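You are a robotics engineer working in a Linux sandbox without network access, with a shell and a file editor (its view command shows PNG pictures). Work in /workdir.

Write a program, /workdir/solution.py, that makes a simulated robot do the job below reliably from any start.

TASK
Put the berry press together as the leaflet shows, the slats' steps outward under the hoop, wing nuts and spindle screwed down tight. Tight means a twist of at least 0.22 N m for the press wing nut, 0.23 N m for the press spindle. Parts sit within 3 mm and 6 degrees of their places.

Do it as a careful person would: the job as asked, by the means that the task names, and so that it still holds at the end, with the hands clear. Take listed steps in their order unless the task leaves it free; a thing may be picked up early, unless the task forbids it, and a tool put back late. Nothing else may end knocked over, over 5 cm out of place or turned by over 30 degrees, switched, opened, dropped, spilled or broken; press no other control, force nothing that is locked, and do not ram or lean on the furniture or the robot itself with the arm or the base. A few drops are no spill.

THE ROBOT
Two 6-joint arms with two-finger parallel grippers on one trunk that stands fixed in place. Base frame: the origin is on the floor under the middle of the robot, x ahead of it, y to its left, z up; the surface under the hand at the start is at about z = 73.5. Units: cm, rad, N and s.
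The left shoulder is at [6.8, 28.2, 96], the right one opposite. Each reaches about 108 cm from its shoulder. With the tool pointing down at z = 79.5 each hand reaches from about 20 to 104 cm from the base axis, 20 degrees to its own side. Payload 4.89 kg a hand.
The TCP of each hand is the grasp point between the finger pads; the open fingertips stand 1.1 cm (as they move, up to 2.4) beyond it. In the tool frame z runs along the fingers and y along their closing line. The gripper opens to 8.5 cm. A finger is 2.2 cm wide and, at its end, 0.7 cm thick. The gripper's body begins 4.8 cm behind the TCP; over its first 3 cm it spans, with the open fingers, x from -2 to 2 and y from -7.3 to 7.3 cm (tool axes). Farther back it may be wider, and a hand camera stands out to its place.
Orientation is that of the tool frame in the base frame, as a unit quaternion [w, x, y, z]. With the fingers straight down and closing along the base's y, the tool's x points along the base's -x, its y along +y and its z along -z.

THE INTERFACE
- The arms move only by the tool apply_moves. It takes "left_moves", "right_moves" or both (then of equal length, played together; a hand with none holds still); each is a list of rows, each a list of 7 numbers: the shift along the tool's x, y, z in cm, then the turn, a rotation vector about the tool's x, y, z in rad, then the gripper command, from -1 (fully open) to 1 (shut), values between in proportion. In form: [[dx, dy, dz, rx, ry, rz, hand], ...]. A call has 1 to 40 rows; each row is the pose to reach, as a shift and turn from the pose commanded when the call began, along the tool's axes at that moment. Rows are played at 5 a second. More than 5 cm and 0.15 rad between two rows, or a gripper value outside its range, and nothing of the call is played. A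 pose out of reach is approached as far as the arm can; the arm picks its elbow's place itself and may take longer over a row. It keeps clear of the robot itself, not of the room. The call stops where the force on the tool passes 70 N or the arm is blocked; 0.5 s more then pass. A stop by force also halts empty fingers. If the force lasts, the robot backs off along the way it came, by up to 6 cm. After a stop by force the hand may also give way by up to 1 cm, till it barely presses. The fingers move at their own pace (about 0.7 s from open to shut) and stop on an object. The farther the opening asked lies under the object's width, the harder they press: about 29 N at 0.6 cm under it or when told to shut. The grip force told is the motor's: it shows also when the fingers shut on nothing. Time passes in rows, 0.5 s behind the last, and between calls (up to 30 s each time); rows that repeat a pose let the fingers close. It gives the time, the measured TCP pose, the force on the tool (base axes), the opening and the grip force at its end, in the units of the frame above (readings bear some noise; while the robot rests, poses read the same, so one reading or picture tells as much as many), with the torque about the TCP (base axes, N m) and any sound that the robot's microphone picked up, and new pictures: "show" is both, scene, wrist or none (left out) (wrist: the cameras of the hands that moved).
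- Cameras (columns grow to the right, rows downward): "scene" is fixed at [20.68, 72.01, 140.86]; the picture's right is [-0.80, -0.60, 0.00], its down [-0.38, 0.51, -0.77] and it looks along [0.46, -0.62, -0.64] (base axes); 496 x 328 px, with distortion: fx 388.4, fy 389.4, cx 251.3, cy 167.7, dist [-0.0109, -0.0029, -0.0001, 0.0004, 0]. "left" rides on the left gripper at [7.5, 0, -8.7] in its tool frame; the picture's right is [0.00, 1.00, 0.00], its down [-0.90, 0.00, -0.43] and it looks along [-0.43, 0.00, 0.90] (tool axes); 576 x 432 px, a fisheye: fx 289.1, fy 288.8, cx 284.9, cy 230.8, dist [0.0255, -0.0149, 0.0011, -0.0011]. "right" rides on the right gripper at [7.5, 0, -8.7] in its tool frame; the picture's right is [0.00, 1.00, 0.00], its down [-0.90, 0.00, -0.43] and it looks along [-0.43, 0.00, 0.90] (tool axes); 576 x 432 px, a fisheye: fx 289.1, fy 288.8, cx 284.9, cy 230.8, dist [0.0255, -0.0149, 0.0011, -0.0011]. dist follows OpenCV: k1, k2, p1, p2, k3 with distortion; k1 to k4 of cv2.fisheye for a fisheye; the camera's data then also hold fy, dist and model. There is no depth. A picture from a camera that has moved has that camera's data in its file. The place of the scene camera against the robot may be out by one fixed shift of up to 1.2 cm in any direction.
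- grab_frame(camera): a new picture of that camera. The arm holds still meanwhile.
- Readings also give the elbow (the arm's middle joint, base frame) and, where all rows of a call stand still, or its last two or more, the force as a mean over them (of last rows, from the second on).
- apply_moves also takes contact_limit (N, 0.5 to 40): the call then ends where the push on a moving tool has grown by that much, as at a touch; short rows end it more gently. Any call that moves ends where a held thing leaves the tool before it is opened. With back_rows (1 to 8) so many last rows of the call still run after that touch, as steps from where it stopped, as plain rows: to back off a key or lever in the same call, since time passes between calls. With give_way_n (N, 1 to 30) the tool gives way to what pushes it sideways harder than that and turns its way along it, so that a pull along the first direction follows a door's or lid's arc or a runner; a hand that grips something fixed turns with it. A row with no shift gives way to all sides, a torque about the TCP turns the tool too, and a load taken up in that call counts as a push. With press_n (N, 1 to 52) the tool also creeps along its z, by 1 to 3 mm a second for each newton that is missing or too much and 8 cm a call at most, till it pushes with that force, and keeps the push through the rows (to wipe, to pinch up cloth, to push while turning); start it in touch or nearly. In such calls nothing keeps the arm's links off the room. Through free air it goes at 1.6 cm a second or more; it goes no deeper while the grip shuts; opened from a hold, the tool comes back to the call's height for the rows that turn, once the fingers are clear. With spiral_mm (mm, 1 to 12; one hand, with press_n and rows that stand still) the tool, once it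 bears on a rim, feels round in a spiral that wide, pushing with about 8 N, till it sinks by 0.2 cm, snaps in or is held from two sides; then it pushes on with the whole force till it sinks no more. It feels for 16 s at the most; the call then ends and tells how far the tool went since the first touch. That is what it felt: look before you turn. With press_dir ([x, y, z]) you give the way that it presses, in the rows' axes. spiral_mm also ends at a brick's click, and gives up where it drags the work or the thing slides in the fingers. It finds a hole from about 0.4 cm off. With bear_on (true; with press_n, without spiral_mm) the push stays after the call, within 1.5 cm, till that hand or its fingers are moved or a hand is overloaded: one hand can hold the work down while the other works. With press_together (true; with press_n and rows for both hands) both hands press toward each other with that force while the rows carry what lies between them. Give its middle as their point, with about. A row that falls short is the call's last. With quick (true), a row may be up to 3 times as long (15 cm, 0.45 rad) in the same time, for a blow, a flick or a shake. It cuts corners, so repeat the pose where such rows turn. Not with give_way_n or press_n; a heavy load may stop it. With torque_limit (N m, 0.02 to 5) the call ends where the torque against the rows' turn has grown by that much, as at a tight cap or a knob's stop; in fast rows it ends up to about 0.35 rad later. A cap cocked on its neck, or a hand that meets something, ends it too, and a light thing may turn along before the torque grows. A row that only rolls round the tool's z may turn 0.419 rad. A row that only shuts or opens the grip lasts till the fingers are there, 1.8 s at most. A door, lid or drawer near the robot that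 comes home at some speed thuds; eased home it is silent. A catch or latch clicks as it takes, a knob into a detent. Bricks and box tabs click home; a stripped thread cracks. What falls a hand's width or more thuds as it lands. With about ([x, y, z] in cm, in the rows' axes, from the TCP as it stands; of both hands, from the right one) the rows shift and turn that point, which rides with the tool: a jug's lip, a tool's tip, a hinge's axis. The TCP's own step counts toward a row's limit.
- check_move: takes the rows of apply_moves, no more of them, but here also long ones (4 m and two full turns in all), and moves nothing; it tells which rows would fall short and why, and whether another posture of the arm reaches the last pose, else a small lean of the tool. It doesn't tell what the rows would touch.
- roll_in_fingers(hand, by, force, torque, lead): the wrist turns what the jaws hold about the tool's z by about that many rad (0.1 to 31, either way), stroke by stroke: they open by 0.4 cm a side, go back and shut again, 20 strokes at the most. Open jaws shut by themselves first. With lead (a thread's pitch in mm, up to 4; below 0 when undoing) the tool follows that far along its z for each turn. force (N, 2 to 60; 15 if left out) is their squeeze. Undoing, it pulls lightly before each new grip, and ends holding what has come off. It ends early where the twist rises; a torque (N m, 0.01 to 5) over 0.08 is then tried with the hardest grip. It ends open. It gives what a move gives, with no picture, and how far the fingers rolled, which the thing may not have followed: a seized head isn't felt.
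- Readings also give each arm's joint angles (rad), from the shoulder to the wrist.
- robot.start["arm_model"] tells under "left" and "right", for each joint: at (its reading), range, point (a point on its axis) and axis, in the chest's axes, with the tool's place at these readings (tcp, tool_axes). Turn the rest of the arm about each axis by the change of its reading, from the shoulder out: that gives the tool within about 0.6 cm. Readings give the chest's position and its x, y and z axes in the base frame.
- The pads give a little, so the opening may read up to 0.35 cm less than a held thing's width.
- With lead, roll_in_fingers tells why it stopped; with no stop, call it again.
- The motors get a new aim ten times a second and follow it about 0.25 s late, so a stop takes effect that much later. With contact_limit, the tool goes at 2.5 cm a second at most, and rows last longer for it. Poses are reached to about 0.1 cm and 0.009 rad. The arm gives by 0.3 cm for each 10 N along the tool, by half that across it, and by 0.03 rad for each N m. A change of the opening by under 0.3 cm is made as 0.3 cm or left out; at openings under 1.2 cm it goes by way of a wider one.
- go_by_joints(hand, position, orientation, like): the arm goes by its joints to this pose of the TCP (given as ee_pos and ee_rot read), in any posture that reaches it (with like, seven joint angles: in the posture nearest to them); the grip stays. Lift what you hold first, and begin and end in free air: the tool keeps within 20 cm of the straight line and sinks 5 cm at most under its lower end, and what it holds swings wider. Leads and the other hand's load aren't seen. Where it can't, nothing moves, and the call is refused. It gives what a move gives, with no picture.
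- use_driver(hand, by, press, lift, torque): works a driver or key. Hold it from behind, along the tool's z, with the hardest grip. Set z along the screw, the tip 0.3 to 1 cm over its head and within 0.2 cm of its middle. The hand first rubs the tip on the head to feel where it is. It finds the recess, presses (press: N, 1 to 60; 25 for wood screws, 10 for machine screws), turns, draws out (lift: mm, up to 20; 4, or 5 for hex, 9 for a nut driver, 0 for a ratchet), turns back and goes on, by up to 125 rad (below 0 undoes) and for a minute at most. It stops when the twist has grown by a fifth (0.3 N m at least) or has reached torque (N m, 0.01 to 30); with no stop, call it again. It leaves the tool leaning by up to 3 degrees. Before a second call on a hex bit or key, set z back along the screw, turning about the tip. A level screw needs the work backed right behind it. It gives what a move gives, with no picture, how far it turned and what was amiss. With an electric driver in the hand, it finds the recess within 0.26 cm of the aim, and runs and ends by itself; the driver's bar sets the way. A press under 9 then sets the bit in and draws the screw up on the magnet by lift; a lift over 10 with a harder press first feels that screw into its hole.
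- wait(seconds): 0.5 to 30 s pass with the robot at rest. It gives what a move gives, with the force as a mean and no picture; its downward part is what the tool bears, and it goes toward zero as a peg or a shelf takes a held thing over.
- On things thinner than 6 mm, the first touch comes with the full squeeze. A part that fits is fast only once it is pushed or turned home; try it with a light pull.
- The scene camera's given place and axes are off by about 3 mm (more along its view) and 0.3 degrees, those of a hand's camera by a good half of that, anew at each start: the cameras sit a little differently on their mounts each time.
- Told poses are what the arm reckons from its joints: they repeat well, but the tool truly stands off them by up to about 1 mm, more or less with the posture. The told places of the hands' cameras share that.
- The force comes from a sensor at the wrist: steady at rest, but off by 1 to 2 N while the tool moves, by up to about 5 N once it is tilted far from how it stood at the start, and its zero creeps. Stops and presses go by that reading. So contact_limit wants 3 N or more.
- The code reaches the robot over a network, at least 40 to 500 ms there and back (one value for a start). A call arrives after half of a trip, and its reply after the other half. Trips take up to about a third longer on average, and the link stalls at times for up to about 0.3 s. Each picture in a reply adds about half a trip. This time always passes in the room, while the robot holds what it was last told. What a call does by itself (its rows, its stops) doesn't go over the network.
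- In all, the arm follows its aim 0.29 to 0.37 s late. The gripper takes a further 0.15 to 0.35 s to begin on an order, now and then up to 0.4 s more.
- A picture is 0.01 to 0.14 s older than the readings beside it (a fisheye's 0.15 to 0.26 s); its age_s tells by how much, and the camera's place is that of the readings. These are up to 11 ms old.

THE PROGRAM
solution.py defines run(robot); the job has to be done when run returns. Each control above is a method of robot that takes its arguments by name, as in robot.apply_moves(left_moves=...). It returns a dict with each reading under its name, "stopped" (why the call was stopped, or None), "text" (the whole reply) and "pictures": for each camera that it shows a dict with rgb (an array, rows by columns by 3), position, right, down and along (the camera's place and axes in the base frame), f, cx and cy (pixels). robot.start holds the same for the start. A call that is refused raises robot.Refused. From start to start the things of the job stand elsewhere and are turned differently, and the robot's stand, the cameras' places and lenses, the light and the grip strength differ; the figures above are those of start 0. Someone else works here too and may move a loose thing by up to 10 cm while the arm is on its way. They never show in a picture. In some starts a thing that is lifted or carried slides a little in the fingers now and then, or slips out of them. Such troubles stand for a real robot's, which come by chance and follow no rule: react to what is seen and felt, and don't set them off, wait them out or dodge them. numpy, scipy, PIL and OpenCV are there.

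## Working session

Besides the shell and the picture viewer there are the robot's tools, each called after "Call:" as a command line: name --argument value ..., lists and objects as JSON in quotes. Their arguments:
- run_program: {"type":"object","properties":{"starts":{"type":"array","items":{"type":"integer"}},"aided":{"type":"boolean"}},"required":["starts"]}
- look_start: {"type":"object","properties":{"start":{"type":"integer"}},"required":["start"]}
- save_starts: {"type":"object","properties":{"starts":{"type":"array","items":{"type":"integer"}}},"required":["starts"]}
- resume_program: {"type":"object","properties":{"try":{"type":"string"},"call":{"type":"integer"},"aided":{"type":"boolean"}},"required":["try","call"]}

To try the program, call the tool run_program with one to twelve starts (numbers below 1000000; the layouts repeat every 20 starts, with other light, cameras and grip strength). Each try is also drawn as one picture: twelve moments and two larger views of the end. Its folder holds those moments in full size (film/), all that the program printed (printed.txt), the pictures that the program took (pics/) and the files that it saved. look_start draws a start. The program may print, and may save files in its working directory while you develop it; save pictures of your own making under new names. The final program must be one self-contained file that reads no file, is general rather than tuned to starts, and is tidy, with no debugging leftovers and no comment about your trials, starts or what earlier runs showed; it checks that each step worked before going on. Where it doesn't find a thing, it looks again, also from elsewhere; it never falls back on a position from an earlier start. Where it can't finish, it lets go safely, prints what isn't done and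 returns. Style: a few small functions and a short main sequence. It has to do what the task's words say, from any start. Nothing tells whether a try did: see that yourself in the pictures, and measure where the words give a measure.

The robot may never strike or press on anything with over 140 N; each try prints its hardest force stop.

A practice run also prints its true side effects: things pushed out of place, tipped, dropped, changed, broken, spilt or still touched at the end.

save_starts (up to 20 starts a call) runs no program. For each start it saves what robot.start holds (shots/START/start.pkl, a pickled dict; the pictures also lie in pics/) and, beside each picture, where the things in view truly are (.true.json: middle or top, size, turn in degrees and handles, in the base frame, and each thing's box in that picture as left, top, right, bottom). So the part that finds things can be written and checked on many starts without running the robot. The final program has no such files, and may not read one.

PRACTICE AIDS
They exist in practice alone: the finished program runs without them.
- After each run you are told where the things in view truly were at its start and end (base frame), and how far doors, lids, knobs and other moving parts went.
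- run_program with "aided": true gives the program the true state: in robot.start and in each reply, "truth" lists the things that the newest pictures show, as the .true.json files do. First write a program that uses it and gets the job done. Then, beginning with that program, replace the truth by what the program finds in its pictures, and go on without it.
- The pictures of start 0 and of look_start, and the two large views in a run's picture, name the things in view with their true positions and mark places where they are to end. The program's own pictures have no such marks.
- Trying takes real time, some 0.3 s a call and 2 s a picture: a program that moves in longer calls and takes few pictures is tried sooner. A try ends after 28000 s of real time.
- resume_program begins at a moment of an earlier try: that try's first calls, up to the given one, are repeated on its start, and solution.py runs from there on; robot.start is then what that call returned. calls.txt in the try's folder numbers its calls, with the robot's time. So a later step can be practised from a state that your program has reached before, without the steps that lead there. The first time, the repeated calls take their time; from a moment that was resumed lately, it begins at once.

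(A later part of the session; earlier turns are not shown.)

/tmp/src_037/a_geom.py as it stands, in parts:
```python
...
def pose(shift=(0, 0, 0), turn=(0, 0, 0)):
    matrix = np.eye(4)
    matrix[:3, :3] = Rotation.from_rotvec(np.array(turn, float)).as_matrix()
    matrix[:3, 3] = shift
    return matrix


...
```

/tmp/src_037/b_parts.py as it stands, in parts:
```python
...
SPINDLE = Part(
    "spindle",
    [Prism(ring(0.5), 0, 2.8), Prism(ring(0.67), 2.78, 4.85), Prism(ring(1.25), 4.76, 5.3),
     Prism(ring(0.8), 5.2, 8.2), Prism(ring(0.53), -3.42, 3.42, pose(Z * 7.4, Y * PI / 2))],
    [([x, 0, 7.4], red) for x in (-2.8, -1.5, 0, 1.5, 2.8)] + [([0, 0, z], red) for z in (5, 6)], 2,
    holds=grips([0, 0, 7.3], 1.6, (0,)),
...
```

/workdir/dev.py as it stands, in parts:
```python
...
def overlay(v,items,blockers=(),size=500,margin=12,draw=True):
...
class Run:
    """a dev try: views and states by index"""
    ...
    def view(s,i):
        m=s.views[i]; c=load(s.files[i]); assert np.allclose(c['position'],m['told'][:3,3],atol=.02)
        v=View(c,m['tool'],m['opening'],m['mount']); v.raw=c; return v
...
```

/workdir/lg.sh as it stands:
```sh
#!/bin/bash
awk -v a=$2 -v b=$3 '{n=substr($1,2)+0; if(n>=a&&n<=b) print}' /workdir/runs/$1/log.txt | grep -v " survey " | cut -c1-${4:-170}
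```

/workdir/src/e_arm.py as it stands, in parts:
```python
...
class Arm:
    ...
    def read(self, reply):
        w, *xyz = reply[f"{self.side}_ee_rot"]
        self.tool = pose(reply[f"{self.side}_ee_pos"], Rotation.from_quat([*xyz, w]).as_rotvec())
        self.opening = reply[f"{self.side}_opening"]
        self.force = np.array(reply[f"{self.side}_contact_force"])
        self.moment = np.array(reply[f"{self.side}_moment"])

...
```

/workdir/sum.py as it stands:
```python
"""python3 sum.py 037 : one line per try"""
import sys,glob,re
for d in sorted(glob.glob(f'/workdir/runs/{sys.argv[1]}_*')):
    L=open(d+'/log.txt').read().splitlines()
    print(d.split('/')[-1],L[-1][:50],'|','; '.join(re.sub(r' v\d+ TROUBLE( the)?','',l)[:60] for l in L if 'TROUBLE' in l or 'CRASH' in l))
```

Call:
run_program --starts '[10,15,21,26,22,0,3,4,13,14]' --aided true

```text
start 10: the program ran to its end; ended at 1670 s after 508 calls; force stops 0; side effects: none; picture: runs/038_start10/film.png
truly, at the start (base frame, cm): berry press base middle [71.7, 5.9, 82.5], turned -89.0 degrees; basket slat middle [72.2, 45.4, 78.6], turned -179.0 degrees; basket slat middle [72.3, 38.6, 78.6], turned -179.0 degrees; basket slat middle [72.4, 31.8, 78.6], turned -179.0 degrees; basket slat middle [72.5, 25.0, 78.6], turned -179.0 degrees; basket slat middle [79.7, 45.5, 78.6], turned -179.0 degrees; basket slat middle [79.8, 38.7, 78.6], turned -179.0 degrees; basket slat middle [79.9, 32.0, 78.6], turned -179.0 degrees; basket slat middle [80.0, 25.2, 78.6], turned -179.0 degrees; basket hoop middle [61.0, 35.0, 75.9], turned 99.0 degrees; pressing plunger middle [77.3, -13.2, 77.5], turned 54.0 degrees; press pillar middle [80.4, -25.9, 79.4], turned -89.0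 degrees; press pillar middle [80.5, -32.9, 79.4], turned -89.0 degrees; press beam middle [57.1, -33.1, 76.2], turned 116.0 degrees; press wing nut middle [71.0, -26.8, 75.4], turned -66.0 degrees; press wing nut middle [62.4, -10.8, 75.4], turned -165.0 degrees
truly, at the end (base frame, cm): berry press base middle [71.9, 5.9, 82.5], turned -88.0 degrees; basket slat middle [72.2, 45.4, 78.6], turned -179.0 degrees; basket slat middle [72.3, 38.6, 78.6], turned -179.0 degrees; basket slat middle [72.4, 31.8, 78.6], turned -179.0 degrees; basket slat middle [72.5, 25.0, 78.6], turned -179.0 degrees; basket slat middle [79.7, 45.6, 78.6], turned -179.0 degrees; basket slat middle [79.8, 38.8, 78.6], turned -179.0 degrees; basket slat middle [79.9, 32.0, 78.6], turned -179.0 degrees; basket slat middle [80.0, 25.2, 78.6], turned -179.0 degrees; basket hoop middle [61.1, 35.1, 75.9], turned 99.0 degrees; pressing plunger middle [77.9, -14.1, 77.5], turned 54.0 degrees; press pillar middle [73.3, -2.8, 82.0], turned 53.0 degrees; press pillar middle [72.7, 14.8, 82.0], turned -5.0 degrees; press beam middle [72.9, 6.0, 88.4], turned -88.0 degrees; press wing nut middle [71.0, -26.8, 75.4], turned -66.0 degrees; press wing nut middle [72.7, 14.7, 90.0], turned -46.0 degrees
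Trouble: the pillar slipped out of the fingers
Trouble: the fingers missed the pillar
Trouble: the fingers missed the pillar
Trouble: the fingers missed the pillar
Trouble: the fingers missed the pillar
Trouble: the fingers missed the spindle
Trouble: the fingers missed the spindle
Trouble: the fingers missed the spindle
Trouble: no spindle was found
Trouble: no spindle was found
Trouble: no spindle was found
Not fitted: spindle.

start 15: the program ran to its end; ended at 1006 s after 376 calls; force stops 0; side effects: none; picture: runs/038_start15/film.png
truly, at the start (base frame, cm): berry press base middle [57.6, 4.4, 82.5], turned -90.0 degrees; basket slat middle [58.8, 43.9, 78.6], turned 180.0 degrees; basket slat middle [58.8, 37.1, 78.6], turned 180.0 degrees; basket slat middle [58.8, 30.3, 78.6], turned 180.0 degrees; basket slat middle [58.7, 23.5, 78.6], turned 180.0 degrees; basket slat middle [66.3, 43.9, 78.6], turned 180.0 degrees; basket slat middle [66.3, 37.1, 78.6], turned 180.0 degrees; basket slat middle [66.3, 30.3, 78.6], turned 180.0 degrees; basket slat middle [66.2, 23.5, 78.6], turned 180.0 degrees; basket hoop middle [48.4, 33.1, 75.9], turned 165.0 degrees; pressing plunger middle [65.6, -15.3, 77.5], turned -173.0 degrees; press pillar middle [65.5, -27.6, 79.4], turned -90.0 degrees; press pillar middle [65.5, -34.6, 79.4], turned -90.0 degrees; press beam middle [42.5, -24.5, 76.6], turned -90.0 degrees; press wing nut middle [48.7, -22.3, 75.4], turned 75.0 degrees; press wing nut middle [60.1, -28.3, 75.4], turned 118.0 degrees
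truly, at the end (base frame, cm): berry press base middle [57.7, 4.4, 82.5], turned -91.0 degrees; basket slat middle [58.8, 43.9, 78.6], turned 180.0 degrees; basket slat middle [58.8, 37.1, 78.6], turned 180.0 degrees; basket slat middle [58.7, 30.3, 78.6], turned 180.0 degrees; basket slat middle [58.7, 23.5, 78.6], turned 180.0 degrees; basket slat middle [66.3, 43.9, 78.6], turned 180.0 degrees; basket slat middle [66.3, 37.1, 78.6], turned 180.0 degrees; basket slat middle [66.2, 30.3, 78.6], turned 180.0 degrees; basket slat middle [66.2, 23.5, 78.6], turned 180.0 degrees; basket hoop middle [48.7, 33.1, 75.6], turned 163.0 degrees; pressing plunger middle [65.6, -15.3, 77.5], turned -173.0 degrees; press pillar middle [59.0, 13.2, 82.0], turned -53.0 degrees; press pillar middle [58.6, -4.4, 82.0], turned -20.0 degrees; press beam middle [58.7, 4.4, 88.4], turned -91.0 degrees; press wing nut middle [59.0, 13.1, 90.0], turned -55.0 degrees; press wing nut middle [60.1, -28.3, 75.4], turned 118.0 degrees
Trouble: the pillar slipped out of the fingers
Trouble: the fingers missed the spindle
The press is put together.

start 21: the program ran to its end; ended at 748 s after 312 calls; force stops 0; side effects: none; picture: runs/038_start21/film.png
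truly, at the start (base frame, cm): berry press base middle [66.4, 6.5, 82.5], turned -90.0 degrees; basket slat middle [67.5, 46.0, 78.6], turned 180.0 degrees; basket slat middle [67.5, 39.2, 78.6], turned 180.0 degrees; basket slat middle [67.5, 32.4, 78.6], turned 180.0 degrees; basket slat middle [67.5, 25.6, 78.6], turned 180.0 degrees; basket slat middle [75.0, 46.0, 78.6], turned 180.0 degrees; basket slat middle [75.0, 39.2, 78.6], turned 180.0 degrees; basket slat middle [75.0, 32.4, 78.6], turned 180.0 degrees; basket slat middle [75.0, 25.6, 78.6], turned 180.0 degrees; basket hoop middle [58.6, 35.7, 75.6], turned -14.0 degrees; pressing plunger middle [75.5, -11.5, 77.5], turned -16.0 degrees; press pillar middle [74.5, -25.5, 79.4], turned -90.0 degrees; press pillar middle [74.5, -32.5, 79.4], turned -90.0 degrees; press beam middle [49.1, -19.9, 76.5], turned 72.0 degrees; press wing nut middle [66.4, -12.8, 75.4], turned 32.0 degrees; press wing nut middle [56.8, -17.5, 75.4], turned 95.0 degrees
truly, at the end (base frame, cm): berry press base middle [66.3, 6.6, 82.5], turned -90.0 degrees; basket slat middle [67.5, 46.0, 78.6], turned 180.0 degrees; basket slat middle [67.5, 39.2, 78.6], turned 180.0 degrees; basket slat middle [67.5, 32.4, 78.6], turned 180.0 degrees; basket slat middle [67.5, 25.6, 78.6], turned 180.0 degrees; basket slat middle [75.0, 46.0, 78.6], turned 180.0 degrees; basket slat middle [75.0, 39.2, 78.6], turned 180.0 degrees; basket slat middle [75.0, 32.4, 78.6], turned 180.0 degrees; basket slat middle [75.0, 25.6, 78.6], turned 180.0 degrees; basket hoop middle [58.6, 35.7, 75.6], turned -14.0 degrees; pressing plunger middle [75.5, -11.5, 77.5], turned -16.0 degrees; press pillar middle [67.4, -2.2, 82.0], turned -54.0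 degrees; press pillar middle [67.4, 15.4, 82.0], turned -58.0 degrees; press beam middle [67.5, 6.6, 88.4], turned 90.0 degrees; press wing nut middle [66.4, -12.8, 75.4], turned 32.0 degrees; press wing nut middle [67.4, 15.4, 90.0], turned -50.0 degrees
The press is put together.

start 26: the program ran to its end; ended at 731 s after 294 calls; force stops 0; side effects: none; picture: runs/038_start26/film.png
truly, at the start (base frame, cm): berry press base middle [56.9, 8.8, 82.5], turned -91.0 degrees; basket slat middle [58.7, 48.3, 78.6], turned 179.0 degrees; basket slat middle [58.6, 41.5, 78.6], turned 179.0 degrees; basket slat middle [58.5, 34.7, 78.6], turned 179.0 degrees; basket slat middle [58.4, 27.9, 78.6], turned 179.0 degrees; basket slat middle [66.2, 48.2, 78.6], turned 179.0 degrees; basket slat middle [66.1, 41.4, 78.6], turned 179.0 degrees; basket slat middle [66.0, 34.6, 78.6], turned 179.0 degrees; basket slat middle [65.9, 27.8, 78.6], turned 179.0 degrees; basket hoop middle [48.6, 34.3, 75.6], turned -19.0 degrees; pressing plunger middle [61.8, -9.2, 77.5], turned 160.0 degrees; press pillar middle [64.5, -23.3, 79.4], turned -91.0 degrees; press pillar middle [64.4, -30.3, 79.4], turned -91.0 degrees; press beam middle [41.6, -19.9, 76.6], turned -91.0 degrees; press wing nut middle [55.1, -23.5, 75.4], turned -121.0 degrees; press wing nut middle [47.8, -21.2, 75.4], turned 102.0 degrees
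truly, at the end (base frame, cm): berry press base middle [57.3, 8.9, 82.5], turned -93.0 degrees; basket slat middle [58.7, 48.3, 78.6], turned 179.0 degrees; basket slat middle [58.6, 41.5, 78.6], turned 179.0 degrees; basket slat middle [58.4, 34.7, 78.6], turned 179.0 degrees; basket slat middle [58.3, 27.9, 78.6], turned 179.0 degrees; basket slat middle [66.2, 48.2, 78.6], turned 179.0 degrees; basket slat middle [66.1, 41.4, 78.6], turned 179.0 degrees; basket slat middle [65.9, 34.6, 78.6], turned 179.0 degrees; basket slat middle [65.8, 27.8, 78.6], turned 179.0 degrees; basket hoop middle [48.6, 34.3, 75.6], turned -19.0 degrees; pressing plunger middle [61.7, -9.2, 77.5], turned 160.0 degrees; press pillar middle [57.9, 0.0, 82.0], turned -60.0 degrees; press pillar middle [59.0, 17.6, 82.0], turned -68.0 degrees; press beam middle [58.3, 8.9, 88.4], turned -93.0 degrees; press wing nut middle [55.1, -23.5, 75.4], turned -121.0 degrees; press wing nut middle [58.9, 17.6, 90.0], turned -49.0 degrees
The press is put together.

start 22: the program ran to its end; ended at 753 s after 314 calls; force stops 0; side effects: none; picture: runs/038_start22/film.png
truly, at the start (base frame, cm): berry press base middle [61.9, 5.7, 82.5], turned -91.0 degrees; basket slat middle [63.4, 45.2, 78.6], turned 179.0 degrees; basket slat middle [63.4, 38.4, 78.6], turned 179.0 degrees; basket slat middle [63.3, 31.6, 78.6], turned 179.0 degrees; basket slat middle [63.2, 24.8, 78.6], turned 179.0 degrees; basket slat middle [70.9, 45.1, 78.6], turned 179.0 degrees; basket slat middle [70.9, 38.3, 78.6], turned 179.0 degrees; basket slat middle [70.8, 31.5, 78.6], turned 179.0 degrees; basket slat middle [70.7, 24.7, 78.6], turned 179.0 degrees; basket hoop middle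 [50.8, 34.8, 75.9], turned -1.0 degrees; pressing plunger middle [69.7, -14.7, 77.5], turned -71.0 degrees; press pillar middle [69.7, -26.4, 79.4], turned -91.0 degrees; press pillar middle [69.6, -33.4, 79.4], turned -91.0 degrees; press beam middle [47.0, -30.5, 76.4], turned -92.0 degrees; press wing nut middle [51.7, -22.8, 75.4], turned -84.0 degrees; press wing nut middle [53.6, -11.3, 75.4], turned -108.0 degrees
truly, at the end (base frame, cm): berry press base middle [61.9, 5.7, 82.5], turned -91.0 degrees; basket slat middle [63.4, 45.1, 78.6], turned 179.0 degrees; basket slat middle [63.4, 38.3, 78.6], turned 179.0 degrees; basket slat middle [63.3, 31.5, 78.6], turned 179.0 degrees; basket slat middle [63.2, 24.7, 78.6], turned 179.0 degrees; basket slat middle [70.9, 45.1, 78.6], turned 179.0 degrees; basket slat middle [70.9, 38.3, 78.6], turned 179.0 degrees; basket slat middle [70.8, 31.5, 78.6], turned 179.0 degrees; basket slat middle [70.7, 24.7, 78.6], turned 179.0 degrees; basket hoop middle [50.8, 34.8, 75.9], turned -1.0 degrees; pressing plunger middle [69.7, -14.7, 77.5], turned -71.0 degrees; press pillar middle [62.9, -3.2, 82.0], turned -66.0 degrees; press pillar middle [63.1, 14.4, 82.0], turned -38.0 degrees; press beam middle [62.9, 5.7, 88.4], turned -91.0 degrees; press wing nut middle [51.7, -22.8, 75.4], turned -84.0 degrees; press wing nut middle [63.1, 14.4, 90.0], turned 135.0 degrees
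Trouble: the beam slipped out of the fingers
The press is put together.

start 0: the program ran to its end; ended at 625 s after 278 calls; force stops 0; side effects: none; picture: runs/038_start0/film.png
truly, at the start (base frame, cm): berry press base middle [66.4, 6.5, 82.5], turned -90.0 degrees; basket slat middle [67.5, 46.0, 78.6], turned 180.0 degrees; basket slat middle [67.5, 39.2, 78.6], turned 180.0 degrees; basket slat middle [67.5, 32.4, 78.6], turned 180.0 degrees; basket slat middle [67.5, 25.6, 78.6], turned 180.0 degrees; basket slat middle [75.0, 46.0, 78.6], turned 180.0 degrees; basket slat middle [75.0, 39.2, 78.6], turned 180.0 degrees; basket slat middle [75.0, 32.4, 78.6], turned 180.0 degrees; basket slat middle [75.0, 25.6, 78.6], turned 180.0 degrees; basket hoop middle [56.7, 39.2, 75.5], turned 78.0 degrees; pressing plunger middle [73.0, -16.0, 77.5], turned -90.0 degrees; press pillar middle [74.5, -25.5, 79.4], turned -90.0 degrees; press pillar middle [74.5, -32.5, 79.4], turned -90.0 degrees; press beam middle [51.5, -22.5, 76.6], turned -90.0 degrees; press wing nut middle [60.9, -26.4, 75.4], turned 33.0 degrees; press wing nut middle [57.4, -20.7, 75.4], turned -151.0 degrees
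truly, at the end (base frame, cm): berry press base middle [66.8, 6.4, 82.5], turned -92.0 degrees; basket slat middle [67.5, 46.0, 78.6], turned 180.0 degrees; basket slat middle [67.5, 39.2, 78.6], turned 180.0 degrees; basket slat middle [67.5, 32.4, 78.6], turned 180.0 degrees; basket slat middle [67.5, 25.6, 78.6], turned 180.0 degrees; basket slat middle [75.0, 46.0, 78.6], turned 180.0 degrees; basket slat middle [75.0, 39.2, 78.6], turned 180.0 degrees; basket slat middle [75.0, 32.4, 78.6], turned 180.0 degrees; basket slat middle [75.0, 25.6, 78.6], turned 180.0 degrees; basket hoop middle [56.8, 39.2, 75.5], turned 78.0 degrees; pressing plunger middle [73.0, -16.0, 77.5], turned -90.0 degrees; press pillar middle [67.5, -2.5, 82.0], turned -70.0 degrees; press pillar middle [68.2, 15.1, 82.0], turned -62.0 degrees; press beam middle [67.8, 6.4, 88.4], turned -93.0 degrees; press wing nut middle [60.9, -26.4, 75.4], turned 33.0 degrees; press wing nut middle [68.2, 15.1, 90.0], turned -3.0 degrees
The press is put together.

start 3: the program ran to its end; ended at 618 s after 275 calls; force stops 0; side effects: none; picture: runs/038_start3/film.png
truly, at the start (base frame, cm): berry press base middle [71.4, 6.5, 82.5], turned -90.0 degrees; basket slat middle [72.5, 46.0, 78.6], turned 180.0 degrees; basket slat middle [72.5, 39.2, 78.6], turned 180.0 degrees; basket slat middle [72.5, 32.4, 78.6], turned 180.0 degrees; basket slat middle [72.5, 25.6, 78.6], turned 180.0 degrees; basket slat middle [80.0, 46.0, 78.6], turned 180.0 degrees; basket slat middle [80.0, 39.2, 78.6], turned 180.0 degrees; basket slat middle [80.0, 32.4, 78.6], turned 180.0 degrees; basket slat middle [80.0, 25.6, 78.6], turned 180.0 degrees; basket hoop middle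 [61.0, 40.1, 75.7], turned 97.0 degrees; pressing plunger middle [78.0, -16.0, 77.5], turned -90.0 degrees; press pillar middle [79.5, -25.5, 79.4], turned -90.0 degrees; press pillar middle [79.5, -32.5, 79.4], turned -90.0 degrees; press beam middle [56.4, -31.2, 76.3], turned 80.0 degrees; press wing nut middle [62.1, -10.9, 75.4], turned -139.0 degrees; press wing nut middle [63.8, -20.1, 75.4], turned -143.0 degrees
truly, at the end (base frame, cm): berry press base middle [71.4, 6.2, 82.5], turned -90.0 degrees; basket slat middle [72.5, 46.0, 78.6], turned 180.0 degrees; basket slat middle [72.5, 39.2, 78.6], turned 180.0 degrees; basket slat middle [72.5, 32.4, 78.6], turned 180.0 degrees; basket slat middle [72.5, 25.6, 78.6], turned 180.0 degrees; basket slat middle [80.0, 46.0, 78.6], turned 180.0 degrees; basket slat middle [80.0, 39.2, 78.6], turned 180.0 degrees; basket slat middle [80.0, 32.4, 78.6], turned 180.0 degrees; basket slat middle [80.0, 25.6, 78.6], turned 180.0 degrees; basket hoop middle [61.0, 40.2, 75.7], turned 97.0 degrees; pressing plunger middle [78.0, -16.0, 77.5], turned -90.0 degrees; press pillar middle [72.3, -2.6, 82.0], turned -60.0 degrees; press pillar middle [72.4, 15.0, 82.0], turned -60.0 degrees; press beam middle [72.4, 6.2, 88.4], turned 89.0 degrees; press wing nut middle [62.1, -10.9, 75.4], turned -139.0 degrees; press wing nut middle [72.5, 15.0, 90.0], turned -52.0 degrees
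The press is put together.

start 4: the program ran to its end; ended at 822 s after 349 calls; force stops 0; side effects: none; picture: runs/038_start4/film.png
truly, at the start (base frame, cm): berry press base middle [61.4, -8.5, 82.5], turned -90.0 degrees; basket slat middle [62.5, 31.0, 78.6], turned 180.0 degrees; basket slat middle [62.5, 24.2, 78.6], turned 180.0 degrees; basket slat middle [62.5, 17.4, 78.6], turned 180.0 degrees; basket slat middle [62.5, 10.6, 78.6], turned 180.0 degrees; basket slat middle [70.0, 31.0, 78.6], turned 180.0 degrees; basket slat middle [70.0, 24.2, 78.6], turned 180.0 degrees; basket slat middle [70.0, 17.4, 78.6], turned 180.0 degrees; basket slat middle [70.0, 10.6, 78.6], turned 180.0 degrees; basket hoop middle [50.0, 20.5, 75.9], turned 0.0 degrees; pressing plunger middle [68.0, -31.0, 77.5], turned -90.0 degrees; press pillar middle [69.5, -40.5, 79.4], turned -90.0 degrees; press pillar middle [69.5, -47.5, 79.4], turned -90.0 degrees; press beam middle [44.0, -32.6, 76.5], turned 100.0 degrees; press wing nut middle [51.6, -42.8, 75.4], turned -103.0 degrees; press wing nut middle [51.9, -30.4, 75.4], turned -8.0 degrees
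truly, at the end (base frame, cm): berry press base middle [61.4, -8.5, 82.5], turned -90.0 degrees; basket slat middle [62.5, 31.0, 78.6], turned 180.0 degrees; basket slat middle [62.5, 24.2, 78.6], turned 180.0 degrees; basket slat middle [62.5, 17.4, 78.6], turned 180.0 degrees; basket slat middle [62.5, 10.6, 78.6], turned 180.0 degrees; basket slat middle [70.0, 31.0, 78.6], turned 180.0 degrees; basket slat middle [70.0, 24.2, 78.6], turned 180.0 degrees; basket slat middle [70.0, 17.4, 78.6], turned 180.0 degrees; basket slat middle [70.0, 10.6, 78.6], turned 180.0 degrees; basket hoop middle [50.0, 20.5, 75.9], turned 0.0 degrees; pressing plunger middle [68.0, -31.0, 77.5], turned -90.0 degrees; press pillar middle [62.4, -17.3, 82.0], turned -32.0 degrees; press pillar middle [62.5, 0.3, 82.0], turned -50.0 degrees; press beam middle [62.4, -8.5, 88.4], turned 90.0 degrees; press wing nut middle [51.6, -42.8, 75.4], turned -103.0 degrees; press wing nut middle [62.5, 0.3, 90.0], turned 169.0 degrees
Trouble: the pillar does not go all the way down
The press is put together.

start 13: the program ran to its end; ended at 655 s after 306 calls; force stops 0; side effects: none; picture: runs/038_start13/film.png
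truly, at the start (base frame, cm): berry press base middle [66.4, -8.5, 82.5], turned -90.0 degrees; basket slat middle [67.5, 31.0, 78.6], turned 180.0 degrees; basket slat middle [67.5, 24.2, 78.6], turned 180.0 degrees; basket slat middle [67.5, 17.4, 78.6], turned 180.0 degrees; basket slat middle [67.5, 10.6, 78.6], turned 180.0 degrees; basket slat middle [75.0, 31.0, 78.6], turned 180.0 degrees; basket slat middle [75.0, 24.2, 78.6], turned 180.0 degrees; basket slat middle [75.0, 17.4, 78.6], turned 180.0 degrees; basket slat middle [75.0, 10.6, 78.6], turned 180.0 degrees; basket hoop middle [55.0, 14.3, 75.6], turned -52.0 degrees; pressing plunger middle [48.1, -14.3, 77.5], turned -33.0 degrees; press pillar middle [74.5, -40.5, 79.4], turned -90.0 degrees; press pillar middle [74.5, -47.5, 79.4], turned -90.0 degrees; press beam middle [54.3, -48.1, 76.2], turned -91.0 degrees; press wing nut middle [63.9, -26.8, 75.4], turned -136.0 degrees; press wing nut middle [64.4, -38.9, 75.4], turned -24.0 degrees
truly, at the end (base frame, cm): berry press base middle [66.3, -8.6, 82.5], turned -89.0 degrees; basket slat middle [67.5, 31.0, 78.6], turned 180.0 degrees; basket slat middle [67.5, 24.2, 78.6], turned 180.0 degrees; basket slat middle [67.5, 17.4, 78.6], turned 180.0 degrees; basket slat middle [67.5, 10.6, 78.6], turned 180.0 degrees; basket slat middle [75.0, 31.0, 78.6], turned 180.0 degrees; basket slat middle [75.0, 24.2, 78.6], turned 180.0 degrees; basket slat middle [75.0, 17.4, 78.6], turned 180.0 degrees; basket slat middle [75.0, 10.6, 78.6], turned 180.0 degrees; basket hoop middle [55.0, 14.3, 75.6], turned -52.0 degrees; pressing plunger middle [48.1, -14.3, 77.5], turned -33.0 degrees; press pillar middle [67.5, -17.4, 82.0], turned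 -82.0 degrees; press pillar middle [67.3, 0.3, 82.0], turned -36.0 degrees; press beam middle [67.4, -8.7, 88.4], turned 90.0 degrees; press wing nut middle [63.9, -26.8, 75.4], turned -136.0 degrees; press wing nut middle [67.3, 0.2, 90.0], turned 167.0 degrees
The press is put together.

start 14: the program ran to its end; ended at 676 s after 300 calls; force stops 0; side effects: none; picture: runs/038_start14/film.png
truly, at the start (base frame, cm): berry press base middle [76.4, 11.5, 82.5], turned -90.0 degrees; basket slat middle [77.5, 51.0, 78.6], turned 180.0 degrees; basket slat middle [77.5, 44.2, 78.6], turned 180.0 degrees; basket slat middle [77.5, 37.4, 78.6], turned 180.0 degrees; basket slat middle [77.5, 30.6, 78.6], turned 180.0 degrees; basket slat middle [85.0, 51.0, 78.6], turned 180.0 degrees; basket slat middle [85.0, 44.2, 78.6], turned 180.0 degrees; basket slat middle [85.0, 37.4, 78.6], turned 180.0 degrees; basket slat middle [85.0, 30.6, 78.6], turned 180.0 degrees; basket hoop middle [65.0, 40.5, 75.9], turned 0.0 degrees; pressing plunger middle [82.5, -7.1, 77.5], turned 134.0 degrees; press pillar middle [84.5, -20.5, 79.4], turned -90.0 degrees; press pillar middle [84.5, -27.5, 79.4], turned -90.0 degrees; press beam middle [61.4, -12.9, 76.6], turned 100.0 degrees; press wing nut middle [69.5, -18.9, 75.4], turned 25.0 degrees; press wing nut middle [77.5, -19.9, 75.4], turned -112.0 degrees
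truly, at the end (base frame, cm): berry press base middle [76.3, 11.5, 82.5], turned -90.0 degrees; basket slat middle [77.5, 51.0, 78.6], turned 180.0 degrees; basket slat middle [77.5, 44.2, 78.6], turned 180.0 degrees; basket slat middle [77.5, 37.4, 78.6], turned 180.0 degrees; basket slat middle [77.5, 30.6, 78.6], turned 180.0 degrees; basket slat middle [85.0, 51.0, 78.6], turned 180.0 degrees; basket slat middle [85.0, 44.2, 78.6], turned 180.0 degrees; basket slat middle [85.0, 37.4, 78.6], turned 180.0 degrees; basket slat middle [85.0, 30.6, 78.6], turned 180.0 degrees; basket hoop middle [65.0, 40.5, 75.9], turned 0.0 degrees; pressing plunger middle [82.5, -7.1, 77.5], turned 134.0 degrees; press pillar middle [77.5, 2.8, 82.0], turned -87.0 degrees; press pillar middle [77.3, 20.4, 82.0], turned -48.0 degrees; press beam middle [77.4, 11.6, 88.4], turned 90.0 degrees; press wing nut middle [77.4, 20.4, 90.0], turned 136.0 degrees; press wing nut middle [77.5, -19.9, 75.4], turned -112.0 degrees
The press is put together.
```

```bash
cd /workdir; python3 sum.py 038 | cut -c1-520; grep -h LOOK runs/038_start0/log.txt | head -1 | cut -c1-600; for s in 10 15 21 26 22 0 3 4 13 14; do echo "== $s"; grep -E "spindle|straighten" runs/038_start$s/log.txt | grep -v TROUBLE | cut -c1-135 | head -14; done
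```

```text
038_start0 c278 v53 END real 1659.16 cpu 104.25 | 
038_start10 c508 v149 END real 2996.67 cpu 583.27 | c69 pillar slipped out of the fingers; c98 fingers missed the pillar; c130 fingers missed the pillar; c161 fingers missed the pillar; c194 fingers missed the pillar; c360 fingers missed the spindle; c394 fingers missed the spindle; c427 fingers missed the spindle; c454 no spindle was found; c481 no spindle was found; c507 no spindle was found
038_start13 c306 v55 END real 1700.62 cpu 99.50 | 
038_start14 c300 v55 END real 1695.20 cpu 101.92 | 
038_start15 c376 v78 END real 2169.68 cpu 179.43 | c50 pillar slipped out of the fingers; c235 fingers missed the spindle
038_start21 c312 v55 END real 1804.28 cpu 98.67 | 
038_start22 c314 v64 END real 1829.04 cpu 119.27 | c90 beam slipped out of the fingers
038_start26 c294 v55 END real 1732.86 cpu 103.79 | 
038_start3 c275 v53 END real 1626.05 cpu 102.84 | 
038_start4 c349 v67 END real 1792.47 cpu 115.11 | c85 pillar does not go all the way down
c1 v-1 LOOK ['stopped', 'text', 'taken', 'truth', 'pictures']
== 10
c40 v18 survey spindle [0.61, 0.26]
c40 v18 survey spindle's cup [0.72, 0.15, 0.0]
c91 v36 survey spindle [0.63, 0.34]
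c91 v36 survey spindle's cup [0.74, 0.34, 0.25]
c123 v47 survey spindle [0.62, 0.27]
c123 v47 survey spindle's cup [0.74, 0.32, 0.27]
c154 v58 survey spindle [0.61, 0.32]
c154 v58 survey spindle's cup [0.72, 0.32, 0.26]
c187 v69 survey spindle [0.62, 0.25]
c187 v69 survey spindle's cup [0.73, 0.34, 0.28]
c220 v80 survey spindle [0.62, 0.32]
c220 v80 survey spindle's cup [0.77, 0.34, 0.0]
c351 v98 PLAN spindle 15.25 False right [-0.39 -1.51 5.82]r[-104.3 51.6 -180.] 2.50
c357 v100 sight spindle right [76.3 -42.88 73.94]r[-50.4 9. -80.9] [-0.03 -0. -0.02]d[-0. 0.1 -0.3] 0.58
== 15
c40 v18 survey spindle [0.57, 0.28]
c40 v18 survey spindle's cup [0.79, 0.32, 0.0]
c75 v30 survey spindle [0.59, 0.27]
c75 v30 survey spindle's cup [0.81, 0.35, 0.31]
c226 v54 PLAN spindle 17.31 False right [0.39 1.51 5.82]r[75.7 51.6 180.] 2.50
c232 v56 sight spindle right [62.6 -34.3 76.45]r[-39.8 18.6 101.6] [-0.12 0.12 0.13]d[1.3 -0.4 1.7] 0.56
c262 v65 survey spindle [0.56, 0.26]
c262 v65 strays spindle [0.56, 0.26, 0.21, 0.17, 0.05, 0.0]
c262 v65 at spindle [4.41 -38.75 2.18]r[-38.7 21.3 101.3] 0.46
c262 v65 survey spindle's cup [0.78, 0.33, 0.0]
c262 v65 PLAN spindle 17.44 False right [0. -1.56 5.82]r[-90. 51.6 180.] 2.50
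c266 v67 sight spindle right [62.5 -34.16 76.56]r[142. -22. -101.3] [-0.08 0.12 0.11]d[0.5 0.5 1.1] 0.57
c272 v68 set down spindle 2.60 [58.48 4.5 86.77]r[-90.5 0. -0.]
c308 v72 PLAN spindle -0.05 True left [0. 0. 8.84]r[0. 0. 180.] 1.60
== 21
c40 v18 survey spindle [0.59]
c40 v18 survey spindle's cup [0.78, 0.36, 0.34]
c213 v44 PLAN spindle 18.86 False right [0. 1.56 5.82]r[90. 51.6 180.] 2.50
c220 v46 sight spindle right [60.19 -31.21 76.3]r[27.2 -18.1 98.] [0.19 0.13 0.01]d[-1.2 -1.1 -2.5] 0.54
c226 v47 set down spindle 3.09 [67.51 6.52 86.76]r[89.8 0. -0.]
c240 v49 PLAN spindle -0.05 True left [0. 0. 8.84]r[0. 0. 180.] 1.60
c247 v51 sight spindle left [67.49 6.5 87.06]r[90.1 0.3 0.2] [-0.02 -0.02 0.31]d[-0.3 0.2 0.2] 0.55
c250 v51 straighten [0. 0.02 -2.24]d[0.3 -0.2 0.]
c304 v52 placed 15 spindle [-0.02 -0.02 0.03] 0.03 0.65 1.00
== 26
c40 v18 survey spindle [0.58]
c40 v18 survey spindle's cup [0.75, 0.27, 0.0]
c208 v44 PLAN spindle 17.82 False left [0. 1.7 5.41]r[-90. -65.9 -180.] 2.50
c213 v46 sight spindle left [63.88 -34.44 76.49]r[-91.6 7.9 99.] [-0.04 -0.43 0.42]d[8.2 -3.4 -0.8] 0.62
c218 v47 set down spindle 4.71 [58.01 8.79 86.75]r[179.2 0. -0.]
c228 v49 PLAN spindle -0.09 True left [0. 0. 8.84]r[0. 0. 180.] 1.60
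c232 v51 sight spindle left [57.98 8.87 87.14]r[179.5 0.5 0.1] [-0.03 0.08 0.39]d[-0.1 -0.5 -0.2] 0.61
c235 v51 straighten [0.04 -0.05 -2.34]d[0.1 0.5 0.]
c286 v52 placed 15 spindle [-0.01 0.08 0.01] 0.08 0.58 1.00
== 22
c40 v18 survey spindle [0.66]
c40 v18 survey spindle's cup [0.78, 0.3, 0.3]
c113 v41 survey spindle [0.66]
c113 v41 survey spindle's cup [0.8, 0.36, 0.34]
c221 v53 PLAN spindle 16.69 False right [0.39 1.51 5.82]r[75.7 51.6 180.] 2.50
c228 v55 sight spindle right [50.26 -38.64 76.27]r[139.6 -0. 98.3] [0.01 -0.07 -0.07]d[0.8 -0.4 0.2] 0.64
c233 v56 set down spindle 3.17 [62.99 5.62 86.78]r[134.4 0. 0.]
c243 v58 PLAN spindle -0.09 True left [0. 0. 8.84]r[0. 0. 180.] 1.60
c250 v60 sight spindle left [62.91 5.62 86.95]r[136.3 -0.1 0.4] [-0.08 -0. 0.17]d[-0.3 0.4 1.9] 0.53
c253 v60 straighten [0.09 -0.01 -2.14]d[0.3 -0.3 -0.]
c306 v61 placed 15 spindle [-0.02 -0.01 0.01] 0.04 0.61 1.00
== 0
c40 v18 survey spindle [0.65]
c40 v18 survey spindle's cup [0.73, 0.32, 0.29]
c188 v42 PLAN spindle 16.23 False right [0. -1.56 5.82]r[-90. 51.6 180.] 2.50
c193 v44 sight spindle right [56.17 -35.95 76.24]r[-17. 1.6 -96.] [0.06 -0.06 -0.18]d[3.5 0.7 0.4] 0.66
c198 v45 set down spindle 3.22 [67.5 6.52 86.79]r[-44.6 -0. 0.]
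c208 v47 PLAN spindle -0.09 True left [0. 0. 8.84]r[0. 0. 180.] 1.60
c215 v49 sight spindle left [67.5 6.51 87.16]r[124.6 -0.5 0.6] [0. -0.01 0.37]d[-0. 0.8 -10.6] 0.57
c218 v49 straighten [0.05 -0.11 -2.38]d[-0.1 -0.8 -0.]
c270 v50 placed 15 spindle [-0.01 0.03 0.01] 0.02 0.53 1.00
== 3
c40 v18 survey spindle [0.63, 0.24]
c40 v18 survey spindle's cup [0.78, 0.26, 0.23]
c188 v42 PLAN spindle 15.73 False left [-0.39 -1.51 5.82]r[75.7 -51.6 180.] 2.50
c193 v44 sight spindle left [70.33 -42.91 75.1]r[21.7 -2.7 -89.5] [0.03 -0.14 -0.02]d[0.9 -1. -0.2] 0.65
c198 v45 set down spindle 3.15 [72.34 6.31 86.79]r[0.3 0. -0.]
c208 v47 PLAN spindle -0.09 True left [0. 0. 8.84]r[0. 0. 180.] 1.60
c212 v49 sight spindle left [72.38 6.26 86.98]r[-175.9 0.2 0.2] [0.05 -0.05 0.19]d[-0.2 -0.2 3.8] 0.60
c215 v49 straighten [-0.08 0.01 -2.15]d[0.2 0.2 0.]
c268 v50 placed 15 spindle [0.04 -0.01 0.02] 0.04 0.62 1.00
== 4
c40 v18 survey spindle [0.6, 0.3]
c40 v18 survey spindle's cup [0.76, 0.25, 0.0]
c111 v38 survey spindle [0.58, 0.25]
c111 v38 survey spindle's cup [0.75, 0.29, 0.26]
c247 v56 PLAN spindle 15.32 False right [0. 1.56 5.82]r[90. 51.6 180.] 2.50
c252 v58 sight spindle right [52.57 -55.28 74.31]r[106. -13.3 85.8] [-0.03 -0.08 -0.08]d[0.6 0.2 0.3] 0.56
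c257 v59 set down spindle 3.10 [62.48 -8.5 86.75]r[134.7 0. -0.]
c273 v61 PLAN spindle -0.09 True left [0. 0. 8.84]r[0. 0. 180.] 1.60
c280 v63 sight spindle left [62.42 -8.53 86.8]r[133.9 -0.2 0.3] [-0.07 -0.03 0.05]d[-0.1 0.4 -0.7] 0.54
c283 v63 straighten [0.08 0.05 -1.96]d[0.1 -0.4 -0.]
c338 v64 placed 15 spindle [-0.02 -0.04 0.02] 0.05 0.58 1.00
== 13
c40 v18 survey spindle [0.71]
c40 v18 survey spindle's cup [0.75, 0.23, 0.0]
c198 v42 PLAN spindle 15.56 False right [0. 1.56 5.82]r[-90. -51.6 -180.] 2.50
c203 v44 sight spindle right [67.39 -57.97 75.23]r[178.4 -3. 89.9] [-0.12 -0.11 -0.05]d[0.6 -0.4 -0.2] 0.66
c208 v45 set down spindle 2.97 [67.52 -8.55 86.82]r[-134.2 0. -0.]
c238 v49 PLAN spindle -0.09 True right [0. 0. 8.84]r[0. 0. 180.] 1.60
c242 v51 sight spindle right [67.45 -8.77 87.09]r[-136.2 -0.4 0.2] [-0.06 -0.22 0.27]d[-0.5 0.1 -1.9] 0.54
c245 v51 straighten [-0.02 0.16 -2.22]d[0.5 -0.1 -0.]
c298 v52 placed 15 spindle [0.07 -0.06 0.04] 0.03 0.54 1.00
== 14
c40 v18 survey spindle [0.59, 0.25]
c40 v18 survey spindle's cup [0.77, 0.25, 0.0]
c207 v44 PLAN spindle 16.12 False right [0. -1.56 5.82]r[-90. 51.6 180.] 2.50
c213 v46 sight spindle right [56.36 -23.82 76.12]r[-167. -0.7 -96.7] [-0.19 0.02 -0.13]d[-0.6 -1.2 -0.7] 0.59
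c218 v47 set down spindle 3.14 [77.47 11.52 86.74]r[-44.8 -0. 0.]
c227 v49 PLAN spindle -0.09 True left [0. 0. 8.84]r[0. 0. 180.] 1.60
c234 v51 sight spindle left [77.37 11.58 86.98]r[146.5 -0.4 0.2] [-0.1 0.05 0.24]d[0.1 0.4 10.8] 0.54
c237 v51 straighten [0.09 -0.04 -2.13]d[-0. -0.4 -0.]
c292 v52 placed 15 spindle [0.02 -0. 0.02] 0.04 0.60 1.00
```

```bash
cd /workdir && ./lg.sh 038_start10 351 470 150; cat > /tmp/t.py <<'EOF'
exec(open('dev.py').read())
from PIL import Image
rows=[]
for run,vs,fr in (('038_start10',(99,100),([76.3,-42.88,73.94],[-50.4,9,-80.9])),('038_start15',(55,56),([62.6,-34.3,76.45],[-39.8,18.6,101.6]))):
    R=Run('runs/'+run)
    F=pose(fr[0],Rotation.from_euler('ZYX',np.radians(fr[1])).as_rotvec())
    ims=[]
    for i in vs:
        v=R.view(i)
        ims+=[overlay(v,[(SPINDLE.shape,F)],size=400,margin=40,draw=False)] if i==vs[0] else [overlay(v,[(SPINDLE.shape,F)],size=400,margin=40,draw=False)]
        ims+=[overlay(v,[(SPINDLE.shape,F)],size=400,margin=40)]
    rows.append(np.hstack(ims))
Image.fromarray(np.vstack(rows)).save('/tmp/a.png')
EOF
python3 - < /tmp/t.py
```

```text
c351 v98 base [-0.02 0.04 -0.]d[-0. 0. 0.1] 0.67
c351 v98 placed 13 wing nut [0.01 -0.06 0.02] 0.02 0.74 1.00
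c351 v98 PLAN spindle 15.25 False right [-0.39 -1.51 5.82]r[-104.3 51.6 -180.] 2.50
c357 v100 sight spindle right [76.3 -42.88 73.94]r[-50.4 9. -80.9] [-0.03 -0. -0.02]d[-0. 0.1 -0.3] 0.58
c360 v100 gripped [-0.03 0.1 0.7]d[0.3 0.2 0.2] 4.29 [0.5 0.5 3.5]
c360 v100 TROUBLE the fingers missed the spindle
c369 v103 base [0.04 -0.05 -0.]d[-0. 0. 0.1] 0.79
c387 v109 strays spindle [0.64, 0.4, 0.4, 0.33, 0.31, 0.02]
c387 v109 at spindle [1.8 -48.73 -0.32]r[126.7 -8.8 80.2] 0.54
c387 v109 PLAN spindle 15.67 False right [0.39 1.51 5.82]r[75.7 51.6 180.] 2.50
c391 v111 sight spindle right [76.2 -42.79 73.94]r[128.1 -9. 80.8] [-0.03 -0.05 -0.04]d[-0.2 0.6 -0.3] 0.61
c394 v111 gripped [-0. -0.1 0.72]d[-0.2 0.1 -0.2] 4.32 [1.2 0.2 3.]
c394 v111 TROUBLE the fingers missed the spindle
c403 v114 base [-0.02 0.01 -0.]d[-0. 0. -0.] 0.78
c420 v120 strays spindle [0.63, 0.41, 0.41, 0.34, 0.26, 0.01]
c420 v120 at spindle [1.82 -48.74 -0.31]r[126.8 -9.6 80.5] 0.43
c420 v120 PLAN spindle 15.63 False right [0.39 1.51 5.82]r[75.7 51.6 180.] 2.50
c424 v122 sight spindle right [76.22 -42.82 73.96]r[128.6 -9.4 81.] [0.02 -0.09 -0.04]d[-0.5 0.3 0.1] 0.60
c427 v122 gripped [0.13 0.03 0.68]d[0.1 -0. 0.2] 4.32 [1.2 -0.5 3.1]
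c427 v122 TROUBLE the fingers missed the spindle
c436 v125 base [0.01 0. -0.]d[-0. 0. 0.] 0.78
c454 v131 strays spindle [0.62, 0.44, 0.44, 0.35, 0.31, 0.26]
c454 v131 TROUBLE no spindle was found
c463 v134 base [0. -0.01 -0.]d[-0. 0. -0.] 0.78
```

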